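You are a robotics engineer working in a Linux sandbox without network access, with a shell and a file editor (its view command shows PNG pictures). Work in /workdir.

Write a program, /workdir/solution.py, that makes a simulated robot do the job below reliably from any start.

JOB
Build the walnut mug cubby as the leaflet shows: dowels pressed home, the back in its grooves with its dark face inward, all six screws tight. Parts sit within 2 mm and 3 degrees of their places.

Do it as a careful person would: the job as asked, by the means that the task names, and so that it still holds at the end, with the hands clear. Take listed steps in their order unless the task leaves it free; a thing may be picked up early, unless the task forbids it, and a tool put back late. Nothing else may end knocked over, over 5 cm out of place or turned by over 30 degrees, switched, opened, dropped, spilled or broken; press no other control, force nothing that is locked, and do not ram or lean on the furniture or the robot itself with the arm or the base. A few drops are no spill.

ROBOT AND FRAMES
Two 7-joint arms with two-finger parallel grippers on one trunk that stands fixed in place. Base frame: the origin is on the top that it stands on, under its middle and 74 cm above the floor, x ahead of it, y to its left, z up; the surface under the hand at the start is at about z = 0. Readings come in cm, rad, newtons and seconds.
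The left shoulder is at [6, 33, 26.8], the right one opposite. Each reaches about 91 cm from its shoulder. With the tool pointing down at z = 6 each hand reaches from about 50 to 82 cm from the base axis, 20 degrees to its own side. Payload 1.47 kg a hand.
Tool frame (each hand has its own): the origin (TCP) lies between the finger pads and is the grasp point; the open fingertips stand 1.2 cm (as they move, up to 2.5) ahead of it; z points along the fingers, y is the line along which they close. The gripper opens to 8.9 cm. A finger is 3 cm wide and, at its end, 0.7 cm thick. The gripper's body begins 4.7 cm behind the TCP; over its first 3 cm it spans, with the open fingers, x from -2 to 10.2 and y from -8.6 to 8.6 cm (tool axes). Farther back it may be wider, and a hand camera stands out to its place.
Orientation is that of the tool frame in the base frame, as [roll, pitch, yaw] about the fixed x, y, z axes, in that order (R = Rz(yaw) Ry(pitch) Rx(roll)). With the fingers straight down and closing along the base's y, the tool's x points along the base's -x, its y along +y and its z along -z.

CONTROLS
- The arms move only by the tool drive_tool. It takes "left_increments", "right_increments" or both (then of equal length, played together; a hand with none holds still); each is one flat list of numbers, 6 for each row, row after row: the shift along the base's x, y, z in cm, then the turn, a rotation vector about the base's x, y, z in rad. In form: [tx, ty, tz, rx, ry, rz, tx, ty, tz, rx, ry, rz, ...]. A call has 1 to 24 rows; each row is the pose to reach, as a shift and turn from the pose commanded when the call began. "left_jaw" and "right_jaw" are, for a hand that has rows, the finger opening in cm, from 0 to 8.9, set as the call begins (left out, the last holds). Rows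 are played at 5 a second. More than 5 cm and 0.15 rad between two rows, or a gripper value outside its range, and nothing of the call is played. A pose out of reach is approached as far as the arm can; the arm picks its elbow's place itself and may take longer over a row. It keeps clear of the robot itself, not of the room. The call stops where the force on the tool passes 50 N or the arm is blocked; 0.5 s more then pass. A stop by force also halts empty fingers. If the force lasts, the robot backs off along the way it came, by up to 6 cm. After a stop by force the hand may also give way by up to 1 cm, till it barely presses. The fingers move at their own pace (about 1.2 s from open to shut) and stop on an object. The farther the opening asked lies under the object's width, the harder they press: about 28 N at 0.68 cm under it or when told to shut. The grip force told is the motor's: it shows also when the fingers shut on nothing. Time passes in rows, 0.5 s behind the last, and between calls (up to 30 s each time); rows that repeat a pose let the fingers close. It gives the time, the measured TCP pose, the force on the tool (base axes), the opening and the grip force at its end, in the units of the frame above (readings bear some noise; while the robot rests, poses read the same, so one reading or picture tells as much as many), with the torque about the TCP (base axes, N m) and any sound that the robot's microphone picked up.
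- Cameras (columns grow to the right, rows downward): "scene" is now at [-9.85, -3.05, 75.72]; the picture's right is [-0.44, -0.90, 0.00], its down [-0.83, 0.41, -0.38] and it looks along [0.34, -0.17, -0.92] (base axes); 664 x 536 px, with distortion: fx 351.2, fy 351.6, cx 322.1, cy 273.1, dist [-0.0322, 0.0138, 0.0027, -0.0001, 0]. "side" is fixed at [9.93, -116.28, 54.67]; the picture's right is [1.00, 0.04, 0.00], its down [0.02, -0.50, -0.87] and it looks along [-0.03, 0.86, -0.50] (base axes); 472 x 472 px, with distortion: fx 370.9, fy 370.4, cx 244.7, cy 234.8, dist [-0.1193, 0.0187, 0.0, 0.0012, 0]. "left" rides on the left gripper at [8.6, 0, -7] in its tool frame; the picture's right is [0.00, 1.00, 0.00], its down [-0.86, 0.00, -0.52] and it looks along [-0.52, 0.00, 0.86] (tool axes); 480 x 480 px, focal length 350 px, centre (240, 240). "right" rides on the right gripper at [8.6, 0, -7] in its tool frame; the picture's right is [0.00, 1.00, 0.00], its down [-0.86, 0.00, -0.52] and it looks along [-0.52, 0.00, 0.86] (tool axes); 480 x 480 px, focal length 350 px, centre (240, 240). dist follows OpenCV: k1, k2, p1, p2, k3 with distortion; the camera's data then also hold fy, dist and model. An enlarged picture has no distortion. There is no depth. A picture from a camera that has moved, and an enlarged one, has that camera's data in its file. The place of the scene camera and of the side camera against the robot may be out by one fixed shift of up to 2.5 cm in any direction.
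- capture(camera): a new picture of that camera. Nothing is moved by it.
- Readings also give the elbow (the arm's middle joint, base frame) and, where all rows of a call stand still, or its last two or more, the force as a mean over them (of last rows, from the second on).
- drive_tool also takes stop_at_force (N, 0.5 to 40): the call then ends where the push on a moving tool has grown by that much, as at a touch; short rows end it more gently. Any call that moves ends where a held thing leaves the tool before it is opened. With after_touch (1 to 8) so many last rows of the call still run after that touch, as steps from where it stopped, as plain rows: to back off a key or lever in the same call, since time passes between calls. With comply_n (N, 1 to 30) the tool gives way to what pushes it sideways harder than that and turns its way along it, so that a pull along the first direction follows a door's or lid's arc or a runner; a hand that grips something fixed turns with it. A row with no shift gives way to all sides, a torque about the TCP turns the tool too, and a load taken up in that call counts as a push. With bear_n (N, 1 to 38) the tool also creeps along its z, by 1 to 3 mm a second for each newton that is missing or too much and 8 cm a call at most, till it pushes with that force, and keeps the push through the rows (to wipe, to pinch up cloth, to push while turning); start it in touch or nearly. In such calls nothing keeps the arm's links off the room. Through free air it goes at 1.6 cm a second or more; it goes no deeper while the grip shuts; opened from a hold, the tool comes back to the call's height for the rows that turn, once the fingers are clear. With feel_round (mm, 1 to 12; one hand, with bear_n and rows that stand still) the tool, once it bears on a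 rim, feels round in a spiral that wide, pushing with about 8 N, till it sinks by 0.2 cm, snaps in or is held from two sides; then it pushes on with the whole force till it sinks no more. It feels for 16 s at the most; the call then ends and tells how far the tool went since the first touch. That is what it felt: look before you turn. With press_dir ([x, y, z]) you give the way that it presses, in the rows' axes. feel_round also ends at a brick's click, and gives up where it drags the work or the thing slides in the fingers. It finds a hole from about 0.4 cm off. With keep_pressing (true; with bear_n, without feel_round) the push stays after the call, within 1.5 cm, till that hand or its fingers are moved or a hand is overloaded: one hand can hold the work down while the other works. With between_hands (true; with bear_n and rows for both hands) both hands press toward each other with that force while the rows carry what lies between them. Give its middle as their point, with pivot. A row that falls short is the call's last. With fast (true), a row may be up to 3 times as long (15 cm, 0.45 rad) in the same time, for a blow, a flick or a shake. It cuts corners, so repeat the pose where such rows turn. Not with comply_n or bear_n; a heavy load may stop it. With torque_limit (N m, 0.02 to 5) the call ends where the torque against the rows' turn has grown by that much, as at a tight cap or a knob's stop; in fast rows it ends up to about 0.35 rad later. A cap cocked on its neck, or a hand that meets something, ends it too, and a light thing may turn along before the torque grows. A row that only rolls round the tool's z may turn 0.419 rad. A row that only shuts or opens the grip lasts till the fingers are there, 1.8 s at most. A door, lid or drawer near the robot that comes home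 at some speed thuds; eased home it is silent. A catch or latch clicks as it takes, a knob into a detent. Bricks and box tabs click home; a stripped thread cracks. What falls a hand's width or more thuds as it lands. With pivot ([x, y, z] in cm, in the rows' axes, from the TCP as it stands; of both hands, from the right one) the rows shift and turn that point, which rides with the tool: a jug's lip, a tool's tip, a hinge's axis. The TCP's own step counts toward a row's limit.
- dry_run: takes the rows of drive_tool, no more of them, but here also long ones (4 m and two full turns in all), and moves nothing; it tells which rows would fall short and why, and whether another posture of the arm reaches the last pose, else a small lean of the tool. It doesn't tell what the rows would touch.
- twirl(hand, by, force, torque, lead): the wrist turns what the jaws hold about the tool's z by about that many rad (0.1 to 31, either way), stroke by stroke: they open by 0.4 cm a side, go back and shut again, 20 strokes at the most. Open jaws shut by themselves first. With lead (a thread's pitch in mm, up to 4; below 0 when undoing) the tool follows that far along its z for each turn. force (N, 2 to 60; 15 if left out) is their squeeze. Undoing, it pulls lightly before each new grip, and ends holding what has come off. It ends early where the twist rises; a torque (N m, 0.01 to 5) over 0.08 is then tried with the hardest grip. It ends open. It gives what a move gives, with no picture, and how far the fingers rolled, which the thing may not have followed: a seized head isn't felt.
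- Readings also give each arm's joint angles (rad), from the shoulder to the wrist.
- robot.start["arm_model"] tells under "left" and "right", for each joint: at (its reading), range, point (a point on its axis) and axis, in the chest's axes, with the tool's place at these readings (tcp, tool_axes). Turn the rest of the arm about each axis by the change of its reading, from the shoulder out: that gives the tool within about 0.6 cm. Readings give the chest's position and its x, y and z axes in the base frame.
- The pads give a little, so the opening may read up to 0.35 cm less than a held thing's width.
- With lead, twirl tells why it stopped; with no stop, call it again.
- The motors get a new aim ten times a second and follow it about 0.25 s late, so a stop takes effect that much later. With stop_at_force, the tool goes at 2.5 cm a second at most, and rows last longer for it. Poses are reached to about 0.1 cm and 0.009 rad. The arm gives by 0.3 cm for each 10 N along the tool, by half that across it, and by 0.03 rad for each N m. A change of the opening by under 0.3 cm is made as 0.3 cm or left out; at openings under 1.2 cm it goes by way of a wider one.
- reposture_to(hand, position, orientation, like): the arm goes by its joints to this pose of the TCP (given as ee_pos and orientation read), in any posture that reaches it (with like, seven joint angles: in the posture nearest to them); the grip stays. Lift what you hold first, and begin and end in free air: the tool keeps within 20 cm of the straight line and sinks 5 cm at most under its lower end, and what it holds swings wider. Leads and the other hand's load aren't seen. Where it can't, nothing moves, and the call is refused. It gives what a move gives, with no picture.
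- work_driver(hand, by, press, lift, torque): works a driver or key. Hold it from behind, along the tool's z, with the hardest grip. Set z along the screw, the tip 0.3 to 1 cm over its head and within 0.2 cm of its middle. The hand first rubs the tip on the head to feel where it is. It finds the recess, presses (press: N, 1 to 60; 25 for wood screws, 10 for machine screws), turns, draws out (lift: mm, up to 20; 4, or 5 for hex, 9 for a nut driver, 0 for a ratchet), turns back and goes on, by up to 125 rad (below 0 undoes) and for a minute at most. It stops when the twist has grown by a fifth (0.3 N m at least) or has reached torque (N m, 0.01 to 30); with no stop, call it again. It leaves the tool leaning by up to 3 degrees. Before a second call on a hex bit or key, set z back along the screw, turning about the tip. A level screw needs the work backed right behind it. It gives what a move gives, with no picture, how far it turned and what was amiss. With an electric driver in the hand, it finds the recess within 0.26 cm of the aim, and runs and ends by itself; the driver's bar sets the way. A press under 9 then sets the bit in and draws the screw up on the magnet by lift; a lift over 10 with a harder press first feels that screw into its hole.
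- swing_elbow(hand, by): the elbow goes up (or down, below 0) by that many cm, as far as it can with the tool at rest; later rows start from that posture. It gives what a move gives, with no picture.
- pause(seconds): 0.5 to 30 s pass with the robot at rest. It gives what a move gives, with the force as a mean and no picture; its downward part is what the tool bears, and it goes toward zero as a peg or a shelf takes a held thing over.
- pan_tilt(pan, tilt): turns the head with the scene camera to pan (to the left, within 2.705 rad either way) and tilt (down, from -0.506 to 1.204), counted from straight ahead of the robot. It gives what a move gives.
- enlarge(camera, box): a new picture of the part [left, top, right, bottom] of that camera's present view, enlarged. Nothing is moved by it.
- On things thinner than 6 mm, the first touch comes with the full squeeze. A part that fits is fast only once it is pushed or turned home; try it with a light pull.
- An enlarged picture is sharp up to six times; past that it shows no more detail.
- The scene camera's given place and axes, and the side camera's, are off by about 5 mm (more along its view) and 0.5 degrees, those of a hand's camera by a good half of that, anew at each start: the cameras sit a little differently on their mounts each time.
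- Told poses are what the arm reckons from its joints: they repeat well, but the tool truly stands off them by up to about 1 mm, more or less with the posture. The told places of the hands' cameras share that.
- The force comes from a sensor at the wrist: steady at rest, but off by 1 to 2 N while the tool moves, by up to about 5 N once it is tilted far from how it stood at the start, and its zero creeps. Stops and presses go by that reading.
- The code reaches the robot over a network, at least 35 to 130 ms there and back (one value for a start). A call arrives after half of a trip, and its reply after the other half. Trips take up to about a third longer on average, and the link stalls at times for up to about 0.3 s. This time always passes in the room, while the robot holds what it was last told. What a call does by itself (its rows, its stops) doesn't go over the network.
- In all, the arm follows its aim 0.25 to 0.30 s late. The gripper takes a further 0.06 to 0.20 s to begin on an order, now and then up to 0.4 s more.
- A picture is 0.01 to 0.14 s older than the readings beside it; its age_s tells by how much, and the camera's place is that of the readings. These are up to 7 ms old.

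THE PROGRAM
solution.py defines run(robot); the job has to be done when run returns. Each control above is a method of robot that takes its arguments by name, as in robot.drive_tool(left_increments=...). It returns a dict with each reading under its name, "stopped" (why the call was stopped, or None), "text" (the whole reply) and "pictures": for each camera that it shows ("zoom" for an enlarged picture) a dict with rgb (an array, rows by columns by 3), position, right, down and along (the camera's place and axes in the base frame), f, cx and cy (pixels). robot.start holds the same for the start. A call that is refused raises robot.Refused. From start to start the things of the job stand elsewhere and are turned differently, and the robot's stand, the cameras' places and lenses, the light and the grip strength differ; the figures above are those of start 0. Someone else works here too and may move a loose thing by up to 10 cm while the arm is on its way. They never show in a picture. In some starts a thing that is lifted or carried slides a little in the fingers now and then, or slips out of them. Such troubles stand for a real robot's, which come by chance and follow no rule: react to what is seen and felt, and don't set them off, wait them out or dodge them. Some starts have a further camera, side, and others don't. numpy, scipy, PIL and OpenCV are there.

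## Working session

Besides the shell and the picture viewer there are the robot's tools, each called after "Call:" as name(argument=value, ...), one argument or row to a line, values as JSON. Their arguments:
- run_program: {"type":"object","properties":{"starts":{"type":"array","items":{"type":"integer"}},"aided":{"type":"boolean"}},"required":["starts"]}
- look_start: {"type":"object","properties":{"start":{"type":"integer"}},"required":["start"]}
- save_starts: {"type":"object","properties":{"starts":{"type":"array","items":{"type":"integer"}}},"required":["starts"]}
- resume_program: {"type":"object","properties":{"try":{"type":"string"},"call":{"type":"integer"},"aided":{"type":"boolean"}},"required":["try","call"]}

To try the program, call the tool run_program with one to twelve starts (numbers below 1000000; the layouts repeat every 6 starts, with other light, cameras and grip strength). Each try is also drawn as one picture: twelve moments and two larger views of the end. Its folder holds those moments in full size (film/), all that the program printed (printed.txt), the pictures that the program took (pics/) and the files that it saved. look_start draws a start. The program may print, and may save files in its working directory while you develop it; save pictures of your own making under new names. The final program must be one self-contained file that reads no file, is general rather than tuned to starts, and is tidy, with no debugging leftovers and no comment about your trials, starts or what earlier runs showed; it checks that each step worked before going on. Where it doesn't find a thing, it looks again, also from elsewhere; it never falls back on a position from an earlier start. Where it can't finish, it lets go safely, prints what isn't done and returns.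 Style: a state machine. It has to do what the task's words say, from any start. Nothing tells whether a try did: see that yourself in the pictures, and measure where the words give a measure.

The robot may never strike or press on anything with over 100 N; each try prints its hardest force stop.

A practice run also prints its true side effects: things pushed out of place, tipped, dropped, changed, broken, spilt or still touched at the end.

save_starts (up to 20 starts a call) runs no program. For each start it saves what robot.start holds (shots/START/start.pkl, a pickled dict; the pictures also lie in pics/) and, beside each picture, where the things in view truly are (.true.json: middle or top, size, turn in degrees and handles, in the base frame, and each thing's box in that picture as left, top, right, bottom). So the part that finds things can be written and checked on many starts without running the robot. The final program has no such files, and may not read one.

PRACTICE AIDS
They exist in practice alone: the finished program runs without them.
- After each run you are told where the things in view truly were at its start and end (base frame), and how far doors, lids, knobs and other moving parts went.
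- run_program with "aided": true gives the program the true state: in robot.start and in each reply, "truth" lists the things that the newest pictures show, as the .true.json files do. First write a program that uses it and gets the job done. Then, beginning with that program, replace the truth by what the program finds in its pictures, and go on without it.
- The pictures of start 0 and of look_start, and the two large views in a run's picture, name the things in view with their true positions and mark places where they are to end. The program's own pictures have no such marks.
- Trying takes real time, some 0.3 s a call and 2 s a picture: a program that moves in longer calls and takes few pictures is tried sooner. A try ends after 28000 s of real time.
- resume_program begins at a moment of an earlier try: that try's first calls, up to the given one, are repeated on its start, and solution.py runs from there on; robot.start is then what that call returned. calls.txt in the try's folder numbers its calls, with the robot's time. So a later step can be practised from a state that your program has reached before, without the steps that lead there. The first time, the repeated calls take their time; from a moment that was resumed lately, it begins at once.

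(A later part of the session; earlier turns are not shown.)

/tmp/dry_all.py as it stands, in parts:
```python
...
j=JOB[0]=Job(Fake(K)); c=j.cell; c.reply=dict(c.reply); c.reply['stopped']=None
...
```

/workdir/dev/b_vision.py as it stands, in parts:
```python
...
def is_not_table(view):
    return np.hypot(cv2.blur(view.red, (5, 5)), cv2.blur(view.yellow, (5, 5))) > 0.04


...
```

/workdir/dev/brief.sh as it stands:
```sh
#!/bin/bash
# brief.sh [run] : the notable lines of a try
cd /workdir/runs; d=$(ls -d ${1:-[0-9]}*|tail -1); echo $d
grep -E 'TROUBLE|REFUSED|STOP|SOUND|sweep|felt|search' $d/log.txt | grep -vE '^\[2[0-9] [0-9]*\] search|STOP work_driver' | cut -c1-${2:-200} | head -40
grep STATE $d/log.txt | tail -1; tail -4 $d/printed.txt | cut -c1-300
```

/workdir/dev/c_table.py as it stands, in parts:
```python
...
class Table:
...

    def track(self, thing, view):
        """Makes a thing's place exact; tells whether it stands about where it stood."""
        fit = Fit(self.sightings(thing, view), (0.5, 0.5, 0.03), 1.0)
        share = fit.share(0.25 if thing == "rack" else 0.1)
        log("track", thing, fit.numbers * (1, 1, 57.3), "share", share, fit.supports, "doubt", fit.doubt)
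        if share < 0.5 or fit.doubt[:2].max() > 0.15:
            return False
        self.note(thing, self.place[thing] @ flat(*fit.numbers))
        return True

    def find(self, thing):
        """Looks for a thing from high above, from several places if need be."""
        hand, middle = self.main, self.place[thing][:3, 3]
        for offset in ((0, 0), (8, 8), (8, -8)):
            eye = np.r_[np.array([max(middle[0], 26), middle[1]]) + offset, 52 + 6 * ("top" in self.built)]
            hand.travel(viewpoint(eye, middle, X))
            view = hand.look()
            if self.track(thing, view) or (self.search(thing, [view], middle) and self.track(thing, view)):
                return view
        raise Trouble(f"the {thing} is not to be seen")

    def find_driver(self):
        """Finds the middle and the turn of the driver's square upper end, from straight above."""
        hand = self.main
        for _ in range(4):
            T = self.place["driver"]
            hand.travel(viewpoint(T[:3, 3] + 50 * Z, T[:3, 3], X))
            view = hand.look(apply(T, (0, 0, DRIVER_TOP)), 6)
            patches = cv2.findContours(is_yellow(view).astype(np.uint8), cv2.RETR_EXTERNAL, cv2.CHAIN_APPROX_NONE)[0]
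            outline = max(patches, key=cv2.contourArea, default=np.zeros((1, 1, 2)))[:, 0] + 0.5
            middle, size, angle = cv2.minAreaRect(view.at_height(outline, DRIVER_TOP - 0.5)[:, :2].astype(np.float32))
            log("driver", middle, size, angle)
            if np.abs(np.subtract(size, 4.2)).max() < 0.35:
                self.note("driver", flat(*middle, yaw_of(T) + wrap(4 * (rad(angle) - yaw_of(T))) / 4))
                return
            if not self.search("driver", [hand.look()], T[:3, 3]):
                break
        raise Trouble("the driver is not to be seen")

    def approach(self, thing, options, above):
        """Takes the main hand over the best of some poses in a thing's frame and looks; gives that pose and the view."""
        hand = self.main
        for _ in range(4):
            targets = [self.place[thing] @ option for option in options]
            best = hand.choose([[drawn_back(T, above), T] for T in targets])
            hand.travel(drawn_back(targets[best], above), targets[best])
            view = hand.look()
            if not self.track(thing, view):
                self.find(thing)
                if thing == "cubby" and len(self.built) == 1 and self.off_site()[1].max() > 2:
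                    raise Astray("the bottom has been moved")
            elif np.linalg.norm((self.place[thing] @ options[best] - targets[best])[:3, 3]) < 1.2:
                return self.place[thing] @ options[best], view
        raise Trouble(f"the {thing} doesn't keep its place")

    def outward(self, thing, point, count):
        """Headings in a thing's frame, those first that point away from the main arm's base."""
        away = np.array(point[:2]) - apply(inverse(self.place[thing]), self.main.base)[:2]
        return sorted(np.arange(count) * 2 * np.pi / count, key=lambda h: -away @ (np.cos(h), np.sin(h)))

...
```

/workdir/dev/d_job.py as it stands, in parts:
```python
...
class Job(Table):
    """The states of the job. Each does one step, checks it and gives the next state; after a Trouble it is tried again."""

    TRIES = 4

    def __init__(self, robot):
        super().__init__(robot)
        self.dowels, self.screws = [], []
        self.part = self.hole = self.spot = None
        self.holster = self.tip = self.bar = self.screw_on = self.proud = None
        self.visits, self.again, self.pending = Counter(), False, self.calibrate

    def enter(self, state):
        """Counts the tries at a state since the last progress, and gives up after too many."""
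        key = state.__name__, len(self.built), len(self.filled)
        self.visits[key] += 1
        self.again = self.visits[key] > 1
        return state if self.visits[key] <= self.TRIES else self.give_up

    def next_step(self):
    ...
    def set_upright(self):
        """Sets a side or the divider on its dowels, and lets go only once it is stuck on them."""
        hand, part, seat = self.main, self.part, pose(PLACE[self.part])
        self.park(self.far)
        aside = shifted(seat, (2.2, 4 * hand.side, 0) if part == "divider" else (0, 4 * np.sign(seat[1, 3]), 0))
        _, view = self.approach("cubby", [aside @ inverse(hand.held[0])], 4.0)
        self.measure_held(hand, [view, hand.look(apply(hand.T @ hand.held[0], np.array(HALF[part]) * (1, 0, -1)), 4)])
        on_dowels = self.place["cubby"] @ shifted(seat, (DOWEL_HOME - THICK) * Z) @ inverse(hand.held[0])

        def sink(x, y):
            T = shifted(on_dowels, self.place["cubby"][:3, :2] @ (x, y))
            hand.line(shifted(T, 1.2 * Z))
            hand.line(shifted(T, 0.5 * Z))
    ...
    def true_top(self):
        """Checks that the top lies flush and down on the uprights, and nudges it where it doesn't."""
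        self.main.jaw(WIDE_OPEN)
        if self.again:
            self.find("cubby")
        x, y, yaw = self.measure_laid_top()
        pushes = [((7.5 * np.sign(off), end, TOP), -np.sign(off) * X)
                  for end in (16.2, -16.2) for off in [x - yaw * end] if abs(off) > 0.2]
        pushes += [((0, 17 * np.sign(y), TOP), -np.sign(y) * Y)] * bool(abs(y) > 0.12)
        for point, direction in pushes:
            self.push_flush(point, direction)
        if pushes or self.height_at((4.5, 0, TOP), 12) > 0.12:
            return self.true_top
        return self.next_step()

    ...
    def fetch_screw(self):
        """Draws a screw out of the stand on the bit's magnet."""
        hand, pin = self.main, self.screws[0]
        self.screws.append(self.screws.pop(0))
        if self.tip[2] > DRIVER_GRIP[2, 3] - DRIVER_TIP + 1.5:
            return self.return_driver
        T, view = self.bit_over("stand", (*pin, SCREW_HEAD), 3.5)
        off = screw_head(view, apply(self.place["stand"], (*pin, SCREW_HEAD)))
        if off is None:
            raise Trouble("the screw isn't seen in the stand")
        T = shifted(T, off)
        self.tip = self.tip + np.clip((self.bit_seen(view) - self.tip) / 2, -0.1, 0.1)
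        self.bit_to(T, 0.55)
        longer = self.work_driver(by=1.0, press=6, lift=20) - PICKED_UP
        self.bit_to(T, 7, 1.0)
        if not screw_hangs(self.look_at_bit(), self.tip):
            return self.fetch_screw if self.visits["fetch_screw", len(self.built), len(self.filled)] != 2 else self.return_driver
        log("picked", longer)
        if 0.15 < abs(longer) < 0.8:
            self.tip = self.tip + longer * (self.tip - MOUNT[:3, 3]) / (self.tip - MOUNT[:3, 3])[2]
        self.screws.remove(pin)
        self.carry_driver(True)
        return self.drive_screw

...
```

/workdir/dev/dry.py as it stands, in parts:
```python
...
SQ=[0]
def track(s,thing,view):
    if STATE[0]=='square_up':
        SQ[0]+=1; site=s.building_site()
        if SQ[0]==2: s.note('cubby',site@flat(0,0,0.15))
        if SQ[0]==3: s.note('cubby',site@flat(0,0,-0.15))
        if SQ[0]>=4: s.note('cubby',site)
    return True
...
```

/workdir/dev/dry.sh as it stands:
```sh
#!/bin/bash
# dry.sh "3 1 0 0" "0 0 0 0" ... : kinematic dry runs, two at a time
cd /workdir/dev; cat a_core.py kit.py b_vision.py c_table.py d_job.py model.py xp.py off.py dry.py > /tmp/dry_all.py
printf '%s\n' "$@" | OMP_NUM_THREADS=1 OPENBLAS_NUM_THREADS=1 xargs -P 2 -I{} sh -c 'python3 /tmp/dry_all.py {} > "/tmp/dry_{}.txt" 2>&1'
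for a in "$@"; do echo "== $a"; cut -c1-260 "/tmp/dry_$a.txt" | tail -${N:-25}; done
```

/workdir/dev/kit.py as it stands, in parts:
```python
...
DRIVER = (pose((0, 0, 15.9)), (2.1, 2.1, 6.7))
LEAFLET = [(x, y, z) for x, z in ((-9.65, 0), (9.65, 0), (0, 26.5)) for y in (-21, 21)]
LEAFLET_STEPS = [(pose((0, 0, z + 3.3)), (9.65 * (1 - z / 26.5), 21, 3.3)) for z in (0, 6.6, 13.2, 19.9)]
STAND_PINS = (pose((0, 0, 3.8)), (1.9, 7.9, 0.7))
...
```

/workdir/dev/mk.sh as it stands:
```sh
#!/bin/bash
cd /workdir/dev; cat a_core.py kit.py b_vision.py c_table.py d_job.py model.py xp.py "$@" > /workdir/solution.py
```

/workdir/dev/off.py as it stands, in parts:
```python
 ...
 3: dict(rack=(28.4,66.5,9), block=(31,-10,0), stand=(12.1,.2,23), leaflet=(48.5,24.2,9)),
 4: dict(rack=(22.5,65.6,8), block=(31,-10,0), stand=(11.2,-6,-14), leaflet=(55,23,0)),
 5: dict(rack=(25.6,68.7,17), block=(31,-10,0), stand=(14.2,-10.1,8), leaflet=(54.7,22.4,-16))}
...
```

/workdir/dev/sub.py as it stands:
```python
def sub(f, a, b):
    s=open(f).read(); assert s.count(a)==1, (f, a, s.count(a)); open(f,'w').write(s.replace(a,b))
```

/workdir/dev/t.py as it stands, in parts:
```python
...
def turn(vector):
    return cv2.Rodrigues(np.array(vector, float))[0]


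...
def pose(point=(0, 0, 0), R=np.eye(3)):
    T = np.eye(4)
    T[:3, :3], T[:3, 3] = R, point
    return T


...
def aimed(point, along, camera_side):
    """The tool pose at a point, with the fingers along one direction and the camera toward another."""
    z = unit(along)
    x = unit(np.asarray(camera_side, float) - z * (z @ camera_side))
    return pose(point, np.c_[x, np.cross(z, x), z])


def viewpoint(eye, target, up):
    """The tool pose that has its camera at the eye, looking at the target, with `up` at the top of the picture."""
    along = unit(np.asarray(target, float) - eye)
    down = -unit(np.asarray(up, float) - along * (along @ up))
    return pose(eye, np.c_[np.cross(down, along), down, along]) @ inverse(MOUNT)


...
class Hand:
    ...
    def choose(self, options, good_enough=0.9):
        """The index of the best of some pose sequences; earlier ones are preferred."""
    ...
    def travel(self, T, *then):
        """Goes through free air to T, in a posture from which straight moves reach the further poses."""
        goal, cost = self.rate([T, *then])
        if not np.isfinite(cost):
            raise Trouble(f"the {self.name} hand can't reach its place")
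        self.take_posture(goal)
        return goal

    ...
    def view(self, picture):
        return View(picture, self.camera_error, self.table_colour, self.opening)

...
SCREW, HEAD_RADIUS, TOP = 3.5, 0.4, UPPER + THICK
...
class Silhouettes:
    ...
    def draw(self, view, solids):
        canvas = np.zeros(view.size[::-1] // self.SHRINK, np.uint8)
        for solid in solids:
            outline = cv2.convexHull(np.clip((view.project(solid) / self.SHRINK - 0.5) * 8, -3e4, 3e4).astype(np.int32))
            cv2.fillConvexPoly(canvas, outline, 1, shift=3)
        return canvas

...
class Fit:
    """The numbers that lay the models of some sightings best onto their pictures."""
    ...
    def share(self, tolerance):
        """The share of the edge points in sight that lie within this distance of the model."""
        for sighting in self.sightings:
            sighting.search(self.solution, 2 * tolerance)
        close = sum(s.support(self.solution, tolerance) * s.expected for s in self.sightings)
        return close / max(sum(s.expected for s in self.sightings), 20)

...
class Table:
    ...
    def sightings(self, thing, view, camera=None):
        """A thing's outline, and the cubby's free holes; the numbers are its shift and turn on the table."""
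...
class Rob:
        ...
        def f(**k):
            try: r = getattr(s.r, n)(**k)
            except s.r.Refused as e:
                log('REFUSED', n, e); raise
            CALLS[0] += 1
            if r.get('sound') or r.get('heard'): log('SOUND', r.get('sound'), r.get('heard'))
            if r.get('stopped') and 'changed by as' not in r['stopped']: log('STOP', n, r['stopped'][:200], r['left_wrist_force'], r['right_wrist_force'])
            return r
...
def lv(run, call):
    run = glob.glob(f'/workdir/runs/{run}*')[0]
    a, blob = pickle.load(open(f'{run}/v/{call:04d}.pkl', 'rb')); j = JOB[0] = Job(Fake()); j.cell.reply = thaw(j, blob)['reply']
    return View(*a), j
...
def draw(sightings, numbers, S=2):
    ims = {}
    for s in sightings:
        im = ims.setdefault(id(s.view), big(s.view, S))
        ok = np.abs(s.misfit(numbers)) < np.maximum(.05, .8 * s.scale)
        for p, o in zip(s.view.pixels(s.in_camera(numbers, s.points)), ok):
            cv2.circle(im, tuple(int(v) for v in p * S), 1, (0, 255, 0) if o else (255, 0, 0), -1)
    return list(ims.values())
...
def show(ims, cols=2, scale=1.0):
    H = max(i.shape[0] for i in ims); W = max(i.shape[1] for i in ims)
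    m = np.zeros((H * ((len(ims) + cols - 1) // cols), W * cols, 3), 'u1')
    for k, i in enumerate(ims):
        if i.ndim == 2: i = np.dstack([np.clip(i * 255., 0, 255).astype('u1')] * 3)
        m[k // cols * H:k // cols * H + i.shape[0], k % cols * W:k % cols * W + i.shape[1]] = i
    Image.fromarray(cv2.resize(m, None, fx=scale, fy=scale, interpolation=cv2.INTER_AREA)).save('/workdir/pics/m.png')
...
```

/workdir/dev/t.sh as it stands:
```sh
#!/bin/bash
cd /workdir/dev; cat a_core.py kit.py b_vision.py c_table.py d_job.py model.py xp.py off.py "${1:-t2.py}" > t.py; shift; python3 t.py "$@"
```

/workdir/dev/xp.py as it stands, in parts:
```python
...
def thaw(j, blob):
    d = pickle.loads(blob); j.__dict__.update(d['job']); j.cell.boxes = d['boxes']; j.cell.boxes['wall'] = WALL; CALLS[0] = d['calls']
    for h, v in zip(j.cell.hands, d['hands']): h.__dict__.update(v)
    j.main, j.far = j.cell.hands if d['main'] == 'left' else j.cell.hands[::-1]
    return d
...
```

```bash
cd /workdir/dev; python - <<'E'
from sub import sub
sub('kit.py','''((-9.65, 0), (9.65, 0), (0, 26.5))''','''((-9.65, 0), (9.65, 0), (6.5, 26.5))''')
sub('kit.py','''[(pose((0, 0, z + 3.3)), (9.65 * (1 - z / 26.5), 21, 3.3)) for z in (0, 6.6, 13.2, 19.9)]''','''[(pose((0.3 * z, 0, z + 2.2)), (9.65 - 0.3 * z, 21, 2.2)) for z in np.arange(6) * 4.4]''')
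sub('b_vision.py','''    return np.hypot(cv2.blur(view.red, (5, 5)), cv2.blur(view.yellow, (5, 5))) > 0.04
''','''    tint = np.hypot(cv2.blur(view.red, (5, 5)), cv2.blur(view.yellow, (5, 5)))
    return ndimage.binary_closing(tint > 0.035, np.ones((3, 3)), 4, border_value=1)
''')
sub('c_table.py','''    def track(self, thing, view):
        """Makes a thing's place exact; tells whether it stands about where it stood."""''','''    def track(self, thing, view, doubt=0.15):
        """Makes a thing's place exact; tells whether it stands about where it stood."""''')
sub('c_table.py','''fit.doubt[:2].max() > 0.15:''','''fit.doubt[:2].max() > doubt:''')
sub('c_table.py','''            eye = np.r_[np.array([max(middle[0], 26), middle[1]]) + offset, 52 + 6 * ("top" in self.built)]
            hand.travel(viewpoint(eye, middle, X))
''','''            eye = np.r_[np.array([max(middle[0], 26), middle[1]]) + offset, 52 + 6 * ("top" in self.built)]
            options = [viewpoint(eye, middle, X)]
            if hand.held:  # the load hides the middle of the picture
                sides = [self.place[thing][:3, :3] @ turn(heading * Z) @ X for heading in self.outward(thing, (0, 0), 6)]
                options = [aimed(np.r_[middle[:2] + np.divide(offset, 2), 48], -Z, side) for side in sides]
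            hand.travel(options[hand.choose([[option] for option in options])])
''')
sub('c_table.py','''        hand = self.main
        for _ in range(4):
            targets =''','''        hand = self.main
        for doubt in (0.15, 1, 1, 1):
            targets =''')
sub('c_table.py','''            if not self.track(thing, view):
                self.find(thing)
''','''            if not self.track(thing, view, doubt):
                self.find(thing)
''')
sub('dry.py','''def track(s,thing,view):''','''def track(s,thing,view,doubt=0):''')
E
grep -E "sink|second|pressed|lowering|height|laid top|sunk|felt" ../runs/061*/log.txt | cut -c1-170; grep -E "STATE" ../runs/061*/log.txt | awk '{print $4,$NF}' | tr '\n' ';'
```

```text
[124 189] sunk [0.01  0.034 0.42 ]
[131 199]    press [-1.6 -2.2 11.3] height 0.278 None
[132 200]    press [-4.  -2.  20.4] height -0.0623 None
[133 202]    press [-5.3 -3.9 32. ] height -0.142 None
[134 202]    press [-5.3  0.5 33.3] height -0.142 None
[134 202] pressed -0.142 [-5.3  0.5 33.3] None
[152 230] sunk [0.019 0.098 0.44 ]
[160 240]    press [-4.3 -0.1 13. ] height 0.334 None
[161 242]    press [-3.2 -2.9 20.7] height -0.0256 None
[162 243]    press [-3.8  0.5 29.6] height -0.106 None
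[163 244]    press [-2.6  2.2 32.5] height -0.136 None
[163 244] pressed -0.136 [-2.6  2.2 32.5] None
[232 368] sink 1 0 0.0351
[237 375] sink 0 0 0.465
[238 378] second touch [-0.066  0.038  0.725]
[244 386]    press [-4.3 -0.2 11.7] height 1.12 None
[245 388]    press [-5.4 -1.  21.7] height 1.1 None
[246 389]    press [-4.7 -1.5 27.3] height 0.97 None
[247 390]    press [-3.3 -1.4 31.4] height 0.9 None
[248 394]    press [-2.7 -1.4 28.7] height 0.56 None
[249 395]    press [-1.7 -0.2 32.3] height 0.56 None
[250 399]    press [-1.4  0.4 31.9] height 0.36 None
[251 404]    press [ 1.5 -1.1 32. ] height 0.21 None
[252 408]    press [ 0.5  0.8 33. ] height 0.04 None
[253 412]    press [-1.7  0.2 33.9] height -0.08 None
[254 416]    press [ 1.6  0.3 33.5] height -0.1 None
[254 416] pressed -0.1 [ 1.6  0.3 33.5] None
[278 449] sunk [-0.04   0.022  0.46 ]
[285 459]    press [-2.   3.4 13. ] height 0.318 None
[286 461]    press [-3.5  2.4 19.4] height 0.0177 None
[287 462]    press [-2.1  6.4 30.5] height -0.102 None
[288 463]    press [-2.7  2.4 31. ] height -0.0923 None
[288 463] pressed -0.0923 [-2.7  2.4 31. ] None
[306 490] sunk [ 0.007 -0.041  0.45 ]
[313 500]    press [-1.8  1.9 12.2] height 0.264 None
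[314 502]    press [-1.4  0.7 16.5] height -0.0262 None
[315 503]    press [-3.1  2.9 26.3] height -0.236 None
[316 504]    press [-0.8  0.6 30.9] height -0.266 None
[317 505]    press [-0.9  2.  32.8] height -0.266 None
[317 505] pressed -0.266 [-0.9  2.  32.8] None
[386 631] sink 1 0 0.0135
[391 637] sink 0 0 0.124
[396 644] sink 0.13 0 0.454
[397 646] second touch [-0.189  0.102  0.644]
[404 656]    press [-2.9  0.6 11.4] height 1.15 None
[405 657]    press [-5.2  2.4 21.5] height 1.08 None
[406 658]    press [-3.9  1.7 27.5] height 0.96 None
[407 660]    press [-2.5  2.9 30.5] height 0.93 None
[408 664]    press [-2.3  2.  28.9] height 0.6 None
[409 668]    press [-1.8  1.3 30.5] height 0.39 None
[410 673]    press [-0.7  0.1 30. ] height 0.25 None
[411 677]    press [-1.   0.4 31.5] height 0.11 None
[412 681]    press [-1.5  1.6 34.1] height -0.02 None
[413 685]    press [ 0.2  0.5 34.6] height -0.11 None
[414 690]    press [-0.1  0.9 36.7] height -0.11 None
[414 690] pressed -0.11 [-0.1  0.9 36.7] None
[435 720] sunk [-0.06   0.074  0.45 ]
[444 733]    press [-2.1  0.5 13.2] height 0.202 None
[445 734]    press [-2.5  4.4 21.5] height -0.108 None
[446 735]    press [-6.2  0.4 32.5] height -0.178 None
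[447 736]    press [-4.   2.8 34.4] height -0.178 None
[447 736] pressed -0.178 [-4.   2.8 34.4] None
[464 765] sunk [-0.028  0.028  0.4  ]
[472 776]    press [-1.6 -0.1 13. ] height 0.186 None
[473 777]    press [-1.1  2.  19.6] height -0.134 None
[474 778]    press [ 0.5  2.2 25.7] height -0.274 None
[475 780]    press [-2.8  1.2 36.1] height -0.304 None
[476 780]    press [ 0.7  0.6 30.9] height -0.314 None
[476 780] pressed -0.314 [ 0.7  0.6 30.9] None
[543 909] sink 1 0 -0.0251
[547 914] sink 0 0 0.365
[548 917] second touch [-0.144  0.06   0.605]
[555 926]    press [-3.6  1.1 12.3] height 1.23 None
[556 927]    press [-4.   2.1 21.2] height 1.12 None
[557 928]    press [-4.4  2.6 27.9] height 1.01 None
[558 929]    press [-3.1  0.9 30.5] height 0.94 None
[559 934]    press [-1.7  0.3 28.6] height 0.58 None
[560 935]    press [-1.6  0.1 31.9] height 0.57 None
[561 939]    press [-0.9  0.2 32.8] height 0.37 None
[562 943]    press [-1.6  0.2 32.2] height 0.2 None
[563 947]    press [ 1.8  0.7 31. ] height 0.08 None
[564 952]    press [-1.5 -0.5 34.1] height -0.05 None
[565 956]    press [ 1.   1.7 35.2] height -0.08 None
[565 956] pressed -0.08 [ 1.   1.7 35.2] None
[635 1092] lowering 0.0357 [ 0.4  1.4 -1.7]
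[636 1094] lowering 0.00569 [ 0.3  1.  -1.7]
[637 1098] lowering 0.01 [ 0.1  1.  -1.7]
[646 1114] height [ 6.57  8.   20.4 ] -0.15
[652 1126] height [ 6.57 -8.   20.4 ] -0.15
[733 1278] laid top [-0.039  0.009 -0.004  0.093  0.001  0.007] [0.515 0.937 0.923 0.964] [0.013 0.011 0.001 0.017 0.018 0.002]
[757 1317] laid top [ 0.006  0.037 -0.005  0.044  0.021  0.003] [0.563 0.929 0.909 0.959] [0.013 0.011 0.001 0.017 0.017 0.002]
[761 1327] height [ 4.5  0.  21.5] -0.08
survey 0;square_up 34;calibrate 69;sort_pins 80;fetch_dowel 84;set_dowel 91;press_dowel 101;fetch_dowel 108;set_dowel 114;press_dowel 123;fetch_board 128;lift_board 139;pass_foot 142;pass_head 165;set_upright 186;press_upright 208;fetch_dowel 234;set_dowel 239;press_dowel 248;fetch_dowel 254;set_dowel 260;press_dowel 270;fetch_board 276;lift_board 286;pass_foot 289;pass_head 314;set_upright 333;press_upright 357;fetch_dowel 387;set_dowel 392;press_dowel 404;fetch_dowel 410;set_dowel 417;press_dowel 429;fetch_board 436;lift_board 448;pass_foot 451;pass_head 473;set_upright 495;press_upright 517;fetch_board 552;lift_board 564;start_back 567;lower_back 633;seat_back 659;fetch_board 672;lift_board 682;pass_top 684;turn_top 713;lay_top 731;leave_top 769;true_top 777;true_top 791;fetch_driver 808;gauge_bit 818;fetch_screw 822;drive_screw 863;check_screw 906;fetch_screw 908;drive_screw 971;check_screw 1021;fetch_screw 1022;drive_screw 1061;check_screw 1096;fetch_screw 1098;fetch_screw 1112;drive_screw 1145;check_screw 1180;fetch_screw 1181;drive_screw 1203;check_screw 1237;fetch_screw 1238;fetch_screw 1254;fetch_screw 1267;fetch_screw 1280;fetch_screw 1294;
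```

```bash
cd /workdir/dev; python - <<'E'
from sub import sub
sub('d_job.py','''        self.visits, self.again, self.pending = Counter(), False, self.calibrate
''','''        self.visits, self.tries, self.pending = Counter(), 0, self.calibrate

    @property
    def again(self):
        return self.tries > 1
''')
sub('d_job.py','''        self.again = self.visits[key] > 1
        return state if self.visits[key] <= self.TRIES else self.give_up
''','''        self.tries = self.visits[key]
        return state if self.tries <= self.TRIES else self.give_up
''')
sub('d_job.py','''            return self.fetch_screw if self.visits["fetch_screw", len(self.built), len(self.filled)] != 2 else self.return_driver
''','''            return self.return_driver if self.tries == 2 else self.fetch_screw
''')
sub('d_job.py','''    TRIES = 4
''','''    TRIES = 6
''')
sub('d_job.py','''for off in [x - yaw * end] if abs(off) > 0.2]
        pushes += [((0, 17 * np.sign(y), TOP), -np.sign(y) * Y)] * bool(abs(y) > 0.12)
''','''for off in [x - yaw * end] if abs(off) > 0.16 + 0.02 * self.tries]
        pushes += [((0, 17 * np.sign(y), TOP), -np.sign(y) * Y)] * bool(abs(y) > 0.1 + 0.02 * self.tries)
''')
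sub('xp.py',"j.__dict__.update(d['job']);","d['job'].pop('again', 0); j.__dict__.update(d['job']);")
E
./dry.sh "5 0 0 0" "0 0 0 0"; ./mk.sh
```

```text
== 5 0 0 0
cubby (28.00 24.00 0.00 | 4.50)
The cubby is built.
layout 5 calls 663 rows 3409 repostures 87 cpu 89 {}
== 0 0 0 0
cubby (27.00 -25.00 0.00 | -5.50)
The cubby is built.
layout 0 calls 693 rows 3658 repostures 100 cpu 104 {}
```

Call:
run_program(
  starts=[16],
)

```text
start 16: the program ran to its end; ended at 2013 s after 948 calls; force stops 0; side effects: none; picture: runs/062_start16/film.png
truly, at the start (base frame, cm): cubby bottom middle [23.8, 29.5, 0.8], turned -89.0 degrees; cubby side middle [21.8, 70.6, 8.3], turned 8.0 degrees; cubby side middle [23.3, 59.7, 8.3], turned 8.0 degrees; cubby divider middle [22.5, 65.1, 7.7], turned 8.0 degrees; cubby back middle [24.0, 54.4, 10.5], turned 8.0 degrees; cubby top middle [21.0, 76.5, 8.3], turned 8.0 degrees; wooden dowel middle [11.6, 1.7, 3.0], turned -104.0 degrees; wooden dowel middle [10.8, -1.3, 3.0], turned -104.0 degrees; wooden dowel middle [8.6, -10.0, 3.0], turned -104.0 degrees; wooden dowel middle [7.8, -12.9, 3.0], turned -104.0 degrees; wooden dowel middle [13.0, -4.9, 3.0], turned -104.0 degrees; wooden dowel middle [12.2, -7.8, 3.0], turned -104.0 degrees; cross screwdriver middle [31.0, -5.9, 10.1], turned -90.0 degrees; electric cross screwdriver middle [30.9, -14.3, 15.9], turned -90.0 degrees; way bar (green end pushed in: it drives in; red: o middle [30.4, -14.3, 10.8], slid to 0.5 (shut -0.5, open 0.5); tool block middle [31.0, -10.0, 3.5], turned -90.0 degrees
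truly, at the end (base frame, cm): cubby bottom middle [28.2, 24.0, 0.8], turned -88.0 degrees; cubby side middle [27.5, 40.1, 10.8], turned -86.0 degrees; cubby side middle [28.8, 7.8, 10.8], turned 130.0 degrees; cubby divider middle [27.5, 23.9, 10.8], turned -168.0 degrees; cubby back middle [34.7, 24.2, 10.7], turned -88.0 degrees; cubby top middle [28.2, 23.9, 20.7], turned -88.0 degrees; wooden dowel middle [22.7, 40.0, 2.0], turned -58.0 degrees; wooden dowel middle [31.0, 40.3, 2.0], turned -92.0 degrees; wood screw middle [23.4, 23.8, 19.7], turned 17.0 degrees; wood screw middle [31.7, 24.1, 19.7], turned 68.0 degrees; wooden dowel middle [23.4, 23.8, 2.0], turned -24.0 degrees; wooden dowel middle [31.7, 24.1, 2.0], turned -119.0 degrees; wood screw middle [24.0, 7.6, 19.7], turned -132.0 degrees; wood screw middle [31.0, 40.3, 19.7], turned 25.0 degrees; wooden dowel middle [24.0, 7.6, 2.0], turned -31.0 degrees; wooden dowel middle [32.3, 7.9, 2.0], turned -59.0 degrees
truly, parts that move: way bar (green end pushed in: it drives in; red: o slides from -5 (shut) to 5 (open) mm: 5 at the start, 5 to 5 on the way, 5 at the end; electric cross screwdriver shaft turns from 0 (shut) to 360 (open) degrees: -0.1 at the start, -25143.3 to -0 on the way, -25143.2 at the end
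The cubby is built.
```

```bash
cd /workdir/dev; ./brief.sh
```

```text
062_start16
[33 45] search rack (22.34 65.78 0.00 | 6.79) 0.86
[33 45] search cubby (23.75 29.50 0.00 | 1.54) 0.896
[33 45] search driver (31.25 -14.38 0.00 | 0.00) 0.589
[33 45] search block (31.53 -10.34 0.00 | 0.00) 0.815
[33 45] search stand (11.69 -5.78 0.00 | -14.16) 0.784
[33 45] search leaflet (57.50 38.62 0.00 | -2.79) 0.92
[55 93] search cubby (28.51 24.34 0.00 | -3.08) 0.929
[944 2006] STATE finish top [ 3.5  0.  21.5] real 1332
The cubby is built.
```

View /workdir/runs/062_start16/film.png

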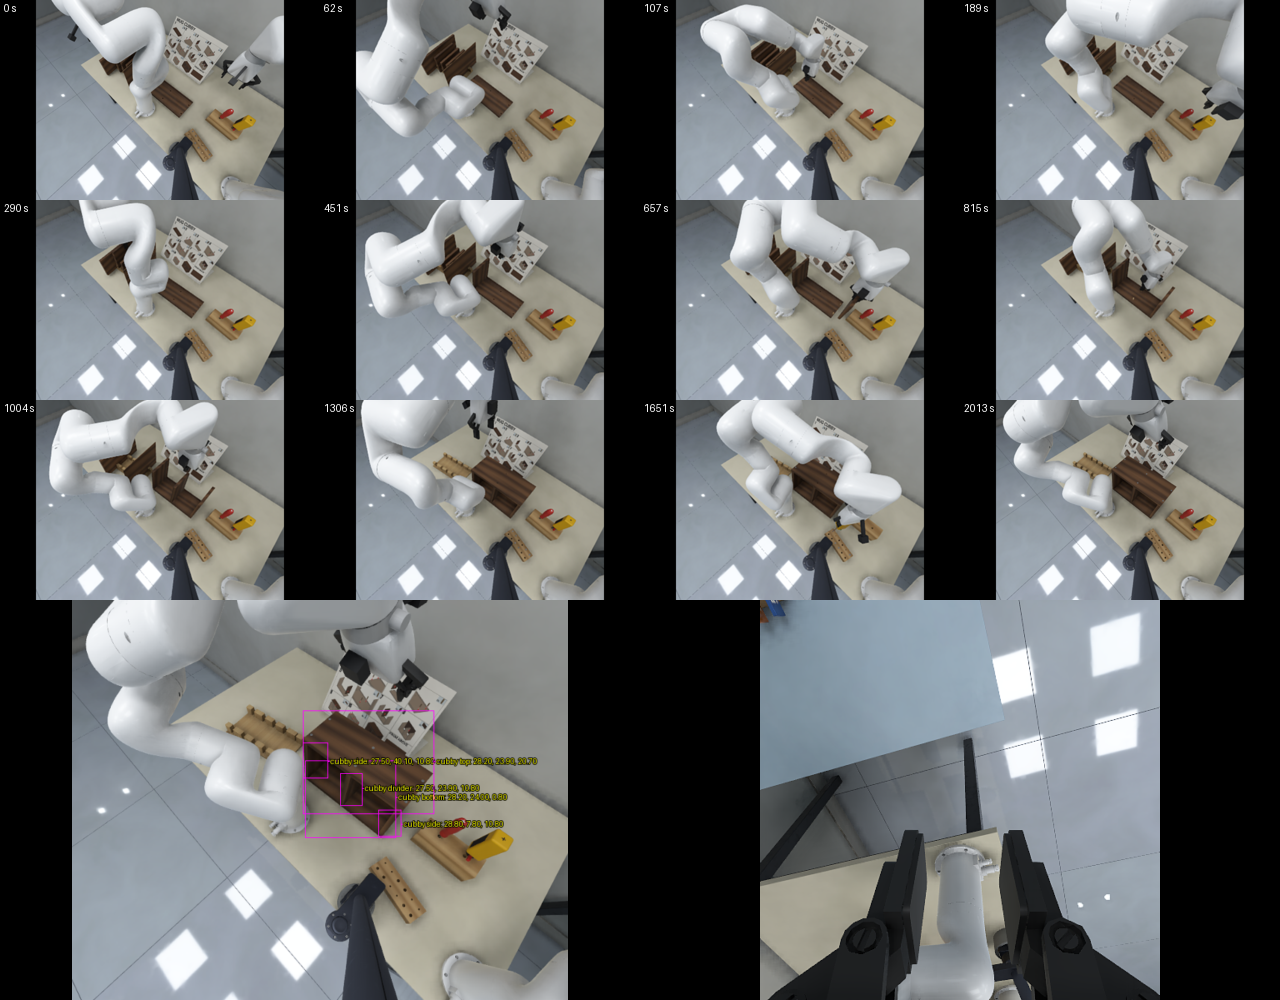

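```bash
cd /workdir/dev; sed -i 's/leaflet=(55,23,0)/leaflet=(57.5,38.6,-3)/' off.py; grep -E "worked|picked|holstered|laid|track (cubby|rack).*share 0\.[0-6]" ../runs/062*/log.txt | cut -c1-170
```

```text
[55 93] track cubby [0.597 0.039 0.36 ] share 0.0355 [0.037 0.031] doubt [0.061 0.208 0.005]
[233 386] track cubby [-0.398 -0.179  1.314] share 0.6 [0.553 0.   ] doubt [0.046 0.079 0.004]
[592 1030] track rack [ 0.12  -0.015 -0.152] share 0.692 [0.504] doubt [0.031 0.033 0.001]
[734 1307] laid top [-0.057 -0.025 -0.006 -0.115  0.156 -0.001] [0.753 0.985 0.951 0.94 ] [0.014 0.011 0.001 0.017 0.018 0.002]
[759 1346] laid top [ 0.102  0.035 -0.001 -0.103  0.034 -0.   ] [0.608 0.941 0.923 0.96 ] [0.014 0.011 0.001 0.017 0.016 0.002]
[790 1433] worked None bit at [ 11.62  -10.746   5.69 ]
[793 1438] picked -0.0104
[804 1482] worked the driver has come to a stand: the screw is home, or wants a harder push bit at [22.686 39.821 21.41 ]
[820 1543] worked None bit at [13.629 -2.066  5.66 ]
[823 1548] picked -0.0398
[834 1590] worked the driver has come to a stand: the screw is home, or wants a harder push bit at [31.103 40.218 21.42 ]
[847 1651] worked None bit at [14.492  0.893  5.761]
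[850 1656] picked 0.0607
[859 1697] worked the driver has come to a stand: the screw is home, or wants a harder push bit at [24.09   7.378 21.361]
[869 1752] worked None bit at [ 10.874 -13.674   5.641]
[872 1756] picked -0.0591
[876 1762] track cubby [-0.037  0.072  0.074] share 0.604 [0.56  0.906] doubt [0.018 0.022 0.001]
[880 1796] worked the driver has come to a stand: the screw is home, or wants a harder push bit at [32.32   7.829 21.3  ]
[891 1849] worked None bit at [10.301 -4.2    5.73 ]
[894 1853] picked 0.0301
[903 1893] worked the driver has come to a stand: the screw is home, or wants a harder push bit at [23.373 23.747 21.44 ]
[914 1936] worked None bit at [ 9.503 -7.098  5.81 ]
[917 1939] picked 0.11
[926 1982] worked the driver has come to a stand: the screw is home, or wants a harder push bit at [31.853 24.08  21.444]
[939 2001] holstered [-0.087 -0.057 -0.12 ] [-2.4  0.7  1.5]
```

```bash
cd /workdir/dev; grep -E "^\[(1[6-9][0-9]|2[2-7][0-9]) " ../runs/062*/log.txt | grep -v "   press" | cut -c1-200; cat > t2.py <<'E'
ims=[]
for run,c in (('062',233),('062',876)):
    v,j=lv(run,c); S=j.sightings('cubby',v); f=Fit(S,(0.5,0.5,0.03),1.0); print(c,f.numbers,f.doubt,f.share(.1),S[0].expected)
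    ims+=[draw(S,f.solution)[0]]
show(ims,2,0.8)
E
./t.sh t2.py
```

```text
[161 252] sunk [0.076 0.004 0.45 ]
[162 254] pushed [ 0.036 -0.026  0.79 ]
[164 256] STATE press_dowel left side [ 3.5 16.2  1.6] real 130
[171 266] pressed -0.377 [ 1.7 -0.2 28.3] None
[172 268] STATE fetch_board left side [ 3.5 16.2  1.6] real 136
[180 277] track rack [ 0.173 -0.241  0.6  ] share 0.921 [0.848] doubt [0.018 0.013 0.001]
[184 282] track rack [ 0.046 -0.023  0.064] share 0.843 [0.657] doubt [0.014 0.008 0.001]
[184 282] in rack left side [ 0.006 -0.018  0.006 -0.002  0.     0.001] 0.618 [0.035 0.046 0.039 0.004 0.002 0.003]
[186 287] at board [ 0.008  0.001 -0.025]
[187 288] STATE lift_board left side [ 3.5 16.2  1.6] real 146
[189 293] STATE pass_foot left side [ 3.5 16.2  1.6] real 150
[222 358] held right 0 [-0.051 -0.066  0.154  0.001  0.002  0.   ] share 0.954 0.948 doubt [0.015 0.015 0.023 0.001 0.001 0.001]
[224 362] took [-0.012 -0.025  0.015] [ 0.8 -1.5  2.2]
[227 366] STATE set_upright left side [ 3.5 16.2  1.6] real 197
[233 386] track cubby [-0.398 -0.179  1.314] share 0.6 [0.553 0.   ] doubt [0.046 0.079 0.004]
[235 387] held left 0 [-0.027  0.041  0.147  0.    -0.001  0.002] share 0.968 0.974 doubt [0.031 0.034 0.107 0.001 0.002 0.006]
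[238 393] sink 1 0 0.0424
[243 399] sink 0 0 0.512
[244 402] second touch [-0.105 -0.06   0.722]
[245 404] STATE press_upright left side [ 3.5 16.2  1.6] real 217
[261 446] pressed -0.17 [-2.1 -2.3 38.3] None
[270 456] track cubby [ 0.126  0.189 -0.147] share 0.991 [0.989 1.   ] doubt [0.012 0.016 0.001]
[270 456] STATE fetch_dowel right side [ -4.8 -16.2   1.6] real 248
[274 462] track stand [-0.042  0.011 -0.06 ] share 0.975 [0.741] doubt [0.012 0.068 0.002]
[278 468] STATE set_dowel right side [ -4.8 -16.2   1.6] real 254
233 [-0.398 -0.179  0.023] [0.046 0.079 0.004] 0.6 85
876 [-0.037  0.072  0.001] [0.018 0.022 0.001] 0.6040268456375839 266
```

View /workdir/pics/m.png

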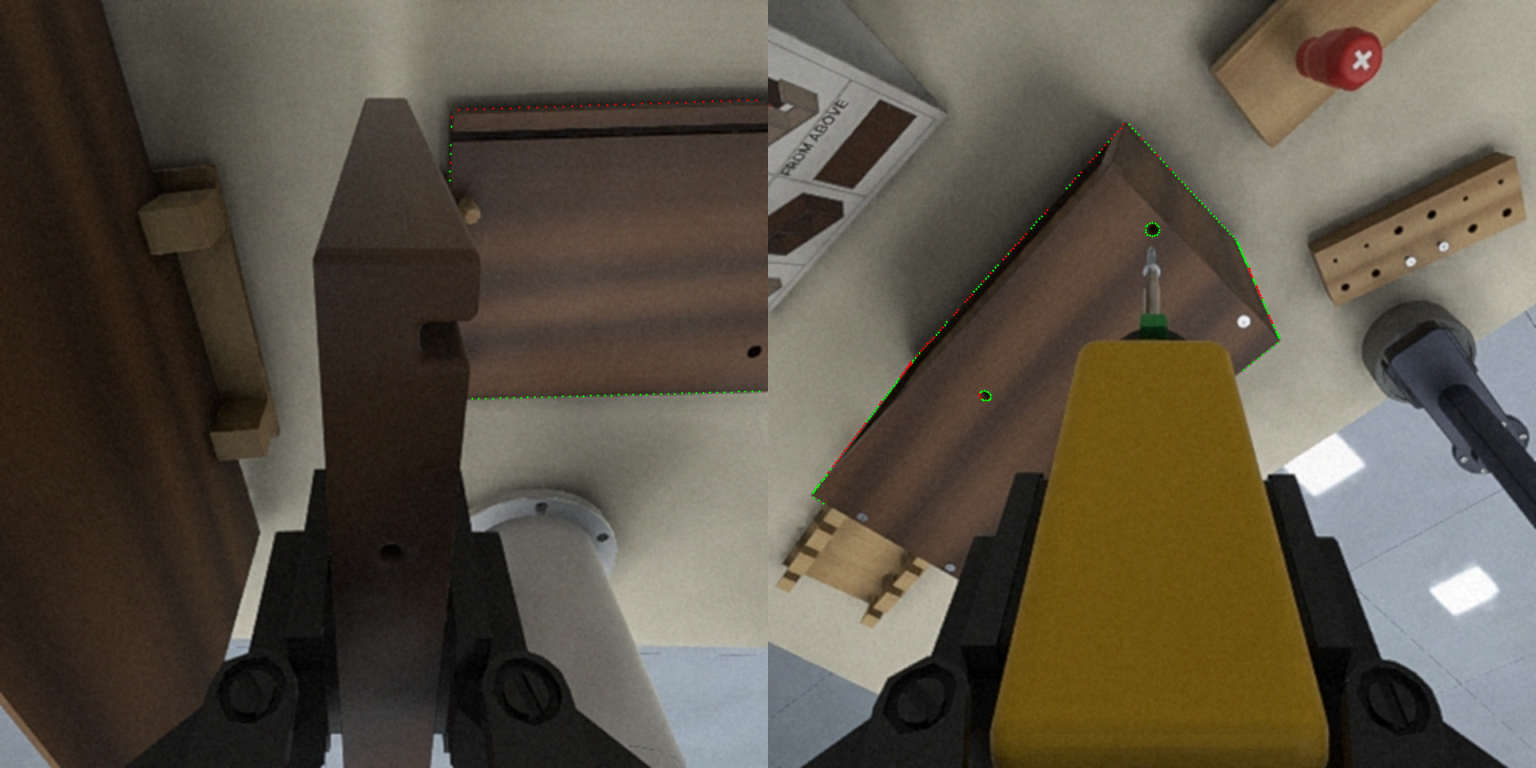

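```bash
cd /workdir/dev; python - <<'E'
from sub import sub
sub('c_table.py','''    def track(self, thing, view, doubt=0.15):''','''    def track(self, thing, view, least=0.5, doubt=0.15):''')
sub('c_table.py','''if share < 0.5 or fit.doubt''','''if share < least or fit.doubt''')
sub('c_table.py','''        for doubt in (0.15, 1, 1, 1):
''','''        for least, doubt in ((0.5, 0.15), (0.4, 1), (0.3, 1), (0.3, 1)):
''')
sub('c_table.py','''self.track(thing, view, doubt):''','''self.track(thing, view, least, doubt):''')
sub('dry.py','''def track(s,thing,view,doubt=0):''','''def track(s,thing,view,*a):''')
sub('d_job.py','''(0, 4 * np.sign(seat[1, 3]), 0))''','''(0, 5 * np.sign(seat[1, 3]), 0))''')
E
./dry.sh "3 0.5 0.5 0" "0 0.5 -0.5 0"; ./mk.sh
```

```text
== 3 0.5 0.5 0
cubby (26.94 26.55 0.00 | 6.00)
The cubby is built.
layout 3 calls 688 rows 3351 repostures 98 cpu 104 {'set_dowel': (np.float64(0.9), 'left')}
== 0 0.5 -0.5 0
cubby (27.45 -25.55 0.00 | -5.50)
The cubby is built.
layout 0 calls 692 rows 3653 repostures 96 cpu 110 {}
```

Call:
run_program(
  starts=[17,18],
)

```text
start 17: the program ran to its end; ended at 2139 s after 1011 calls; force stops 0; side effects: cubby drivers power is still touched; picture: runs/063_start17/film.png
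truly, at the start (base frame, cm): cubby bottom middle [21.4, 25.7, 0.8], turned -96.0 degrees; cubby side middle [24.2, 73.5, 8.3], turned 17.0 degrees; cubby side middle [27.4, 63.0, 8.3], turned 17.0 degrees; cubby divider middle [25.8, 68.2, 7.7], turned 17.0 degrees; cubby back middle [28.9, 57.9, 10.5], turned 17.0 degrees; cubby top middle [22.5, 79.3, 8.3], turned 17.0 degrees; wooden dowel middle [11.6, -2.9, 3.0], turned -82.0 degrees; wooden dowel middle [12.0, -5.9, 3.0], turned -82.0 degrees; wooden dowel middle [13.3, -14.8, 3.0], turned -82.0 degrees; wooden dowel middle [13.8, -17.8, 3.0], turned -82.0 degrees; wooden dowel middle [15.4, -8.4, 3.0], turned -82.0 degrees; wooden dowel middle [15.9, -11.4, 3.0], turned -82.0 degrees; cross screwdriver middle [31.0, -5.9, 10.1], turned -90.0 degrees; electric cross screwdriver middle [30.9, -14.3, 15.9], turned -90.0 degrees; way bar (green end pushed in: it drives in; red: o middle [30.4, -14.3, 10.8], slid to 0.5 (shut -0.5, open 0.5); leaflet middle [54.7, 22.4, 13.3], turned -106.0 degrees
truly, at the end (base frame, cm): cubby bottom middle [27.4, 24.9, 0.8], turned -82.0 degrees; cubby side middle [25.2, 41.0, 10.8], turned 100.0 degrees; cubby side middle [29.6, 8.9, 10.8], turned -84.0 degrees; cubby divider middle [26.7, 24.8, 10.8], turned 114.0 degrees; cubby back middle [33.9, 25.8, 10.7], turned -82.0 degrees; cubby top middle [27.4, 24.9, 20.7], turned -82.0 degrees; wooden dowel middle [20.4, 40.3, 2.0], turned 35.0 degrees; wooden dowel middle [28.7, 41.5, 2.0], turned 7.0 degrees; wooden dowel middle [22.6, 24.3, 2.0], turned 70.0 degrees; wooden dowel middle [30.8, 25.4, 2.0], turned 64.0 degrees; wooden dowel middle [24.8, 8.2, 2.0], turned -22.0 degrees; wooden dowel middle [33.0, 9.4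, 2.0], turned -53.0 degrees; electric cross screwdriver middle [30.2, 41.0, 43.7], turned -72.0 degrees; way bar (green end pushed in: it drives in; red: o middle [30.5, 41.1, 38.6], slid to 0.5 (shut -0.5, open 0.5); electric cross screwdriver shaft middle [31.7, 41.6, 33.4], turned to -19112.8 degrees (shut 0.0, open 360.0)
truly, parts that move: way bar (green end pushed in: it drives in; red: o slides from -5 (shut) to 5 (open) mm: 5 at the start, 5 to 5 on the way, 5 at the end; electric cross screwdriver shaft turns from 0 (shut) to 360 (open) degrees: -0 at the start, -19112.8 to -0 on the way, -19112.8 at the end
fetch_screw: the left hand was stopped: out of reach
fetch_screw: the left hand was stopped: out of reach
fetch_screw: the screw isn't seen in the stand
return_driver: the driver doesn't go into its hole
return_driver: the driver doesn't go into its hole
return_driver: the driver doesn't go into its hole
return_driver: the driver doesn't go into its hole
return_driver: the driver doesn't go into its hole
return_driver: the driver doesn't go into its hole
While letting go: the driver doesn't go into its hole
While letting go: the left hand can't reach its place
Not done: 0 dowels, 2 screws, parts []

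start 18: the program ran to its end; ended at 2094 s after 1001 calls; force stops 0; side effects: none; picture: runs/063_start18/film.png
truly, at the start (base frame, cm): cubby bottom middle [20.5, -34.8, 0.8], turned -89.0 degrees; cubby side middle [26.2, 17.7, 8.3], turned 8.0 degrees; cubby side middle [27.8, 6.8, 8.3], turned 8.0 degrees; cubby divider middle [27.0, 12.2, 7.7], turned 8.0 degrees; cubby back middle [28.6, 1.6, 10.5], turned 8.0 degrees; cubby top middle [25.4, 23.6, 8.3], turned 8.0 degrees; wooden dowel middle [8.0, -61.6, 3.0], turned -119.0 degrees; wooden dowel middle [2.1, -72.1, 3.0], turned -119.0 degrees; wooden dowel middle [0.6, -74.7, 3.0], turned -119.0 degrees; wood screw middle [10.6, -63.1, 2.3], turned -119.0 degrees; wood screw middle [9.2, -65.7, 2.3], turned -119.0 degrees; electric cross screwdriver middle [30.9, -74.3, 15.9], turned -90.0 degrees; cross screwdriver middle [31.0, -65.9, 10.1], turned -90.0 degrees; way bar (green end pushed in: it drives in; red: o middle [30.4, -74.3, 10.8], slid to 0.5 (shut -0.5, open 0.5); tool block middle [31.0, -70.0, 3.5], turned -90.0 degrees; screw stand middle [5.6, -68.9, 1.6], turned -119.0 degrees
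truly, at the end (base frame, cm): cubby bottom middle [27.3, -23.7, 0.8], turned -95.0 degrees; cubby side middle [28.6, -7.5, 10.8], turned 88.0 degrees; cubby side middle [26.0, -39.8, 10.8], turned -97.0 degrees; cubby divider middle [26.6, -23.6, 10.8], turned 136.0 degrees; cubby back middle [33.8, -24.1, 10.7], turned -95.0 degrees; cubby top middle [27.3, -23.7, 20.7], turned -95.0 degrees; wood screw middle [22.5, -23.3, 19.7], turned -8.0 degrees; wood screw middle [30.7, -24.0, 19.7], turned 37.0 degrees; wooden dowel middle [22.5, -23.3, 2.0], turned 29.0 degrees; wooden dowel middle [30.8, -23.9, 2.0], turned 52.0 degrees; wood screw middle [32.0, -7.8, 19.7], turned 63.0 degrees; wood screw middle [21.2, -39.5, 19.8], turned -44.0 degrees; wood screw middle [29.5, -40.1, 19.7], turned -60.0 degrees; wood screw middle [23.8, -7.1, 19.7], turned 60.0 degrees
truly, parts that move: way bar (green end pushed in: it drives in; red: o slides from -5 (shut) to 5 (open) mm: 5 at the start, 5 to 5 on the way, 5 at the end; electric cross screwdriver shaft turns from 0 (shut) to 360 (open) degrees: -0 at the start, -23681.2 to -0 on the way, -23681.2 at the end
The head of the screw at (-4.8, -16.2) isn't seen from here.
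The cubby is built.
```

```bash
cd /workdir/dev; ./brief.sh 063; ./brief.sh 064
```

```text
063_start18
[36 47] search rack (26.88 12.81 0.00 | 8.37) 0.895
[36 47] search cubby (20.25 -35.00 0.00 | 1.48) 0.925
[36 47] search driver (30.47 -74.53 0.00 | 0.00) 0.595
[36 47] search block (30.75 -70.66 0.00 | 0.00) 0.898
[36 47] search stand (4.97 -69.38 0.00 | -30.00) 0.812
[36 47] search leaflet (49.62 -36.75 0.00 | 7.91) 0.916
[66 108] search cubby (26.84 -25.10 0.00 | 0.00) 0.951
[990 2080] STATE finish top [ 3.5  0.  21.5] real 1408
The head of the screw at (-4.8, -16.2) isn't seen from here.
The cubby is built.

ls: cannot access '064*': No such file or directory
grep: /log.txt: No such file or directory
grep: /log.txt: No such file or directory
tail: cannot open '/printed.txt' for reading: No such file or directory
```

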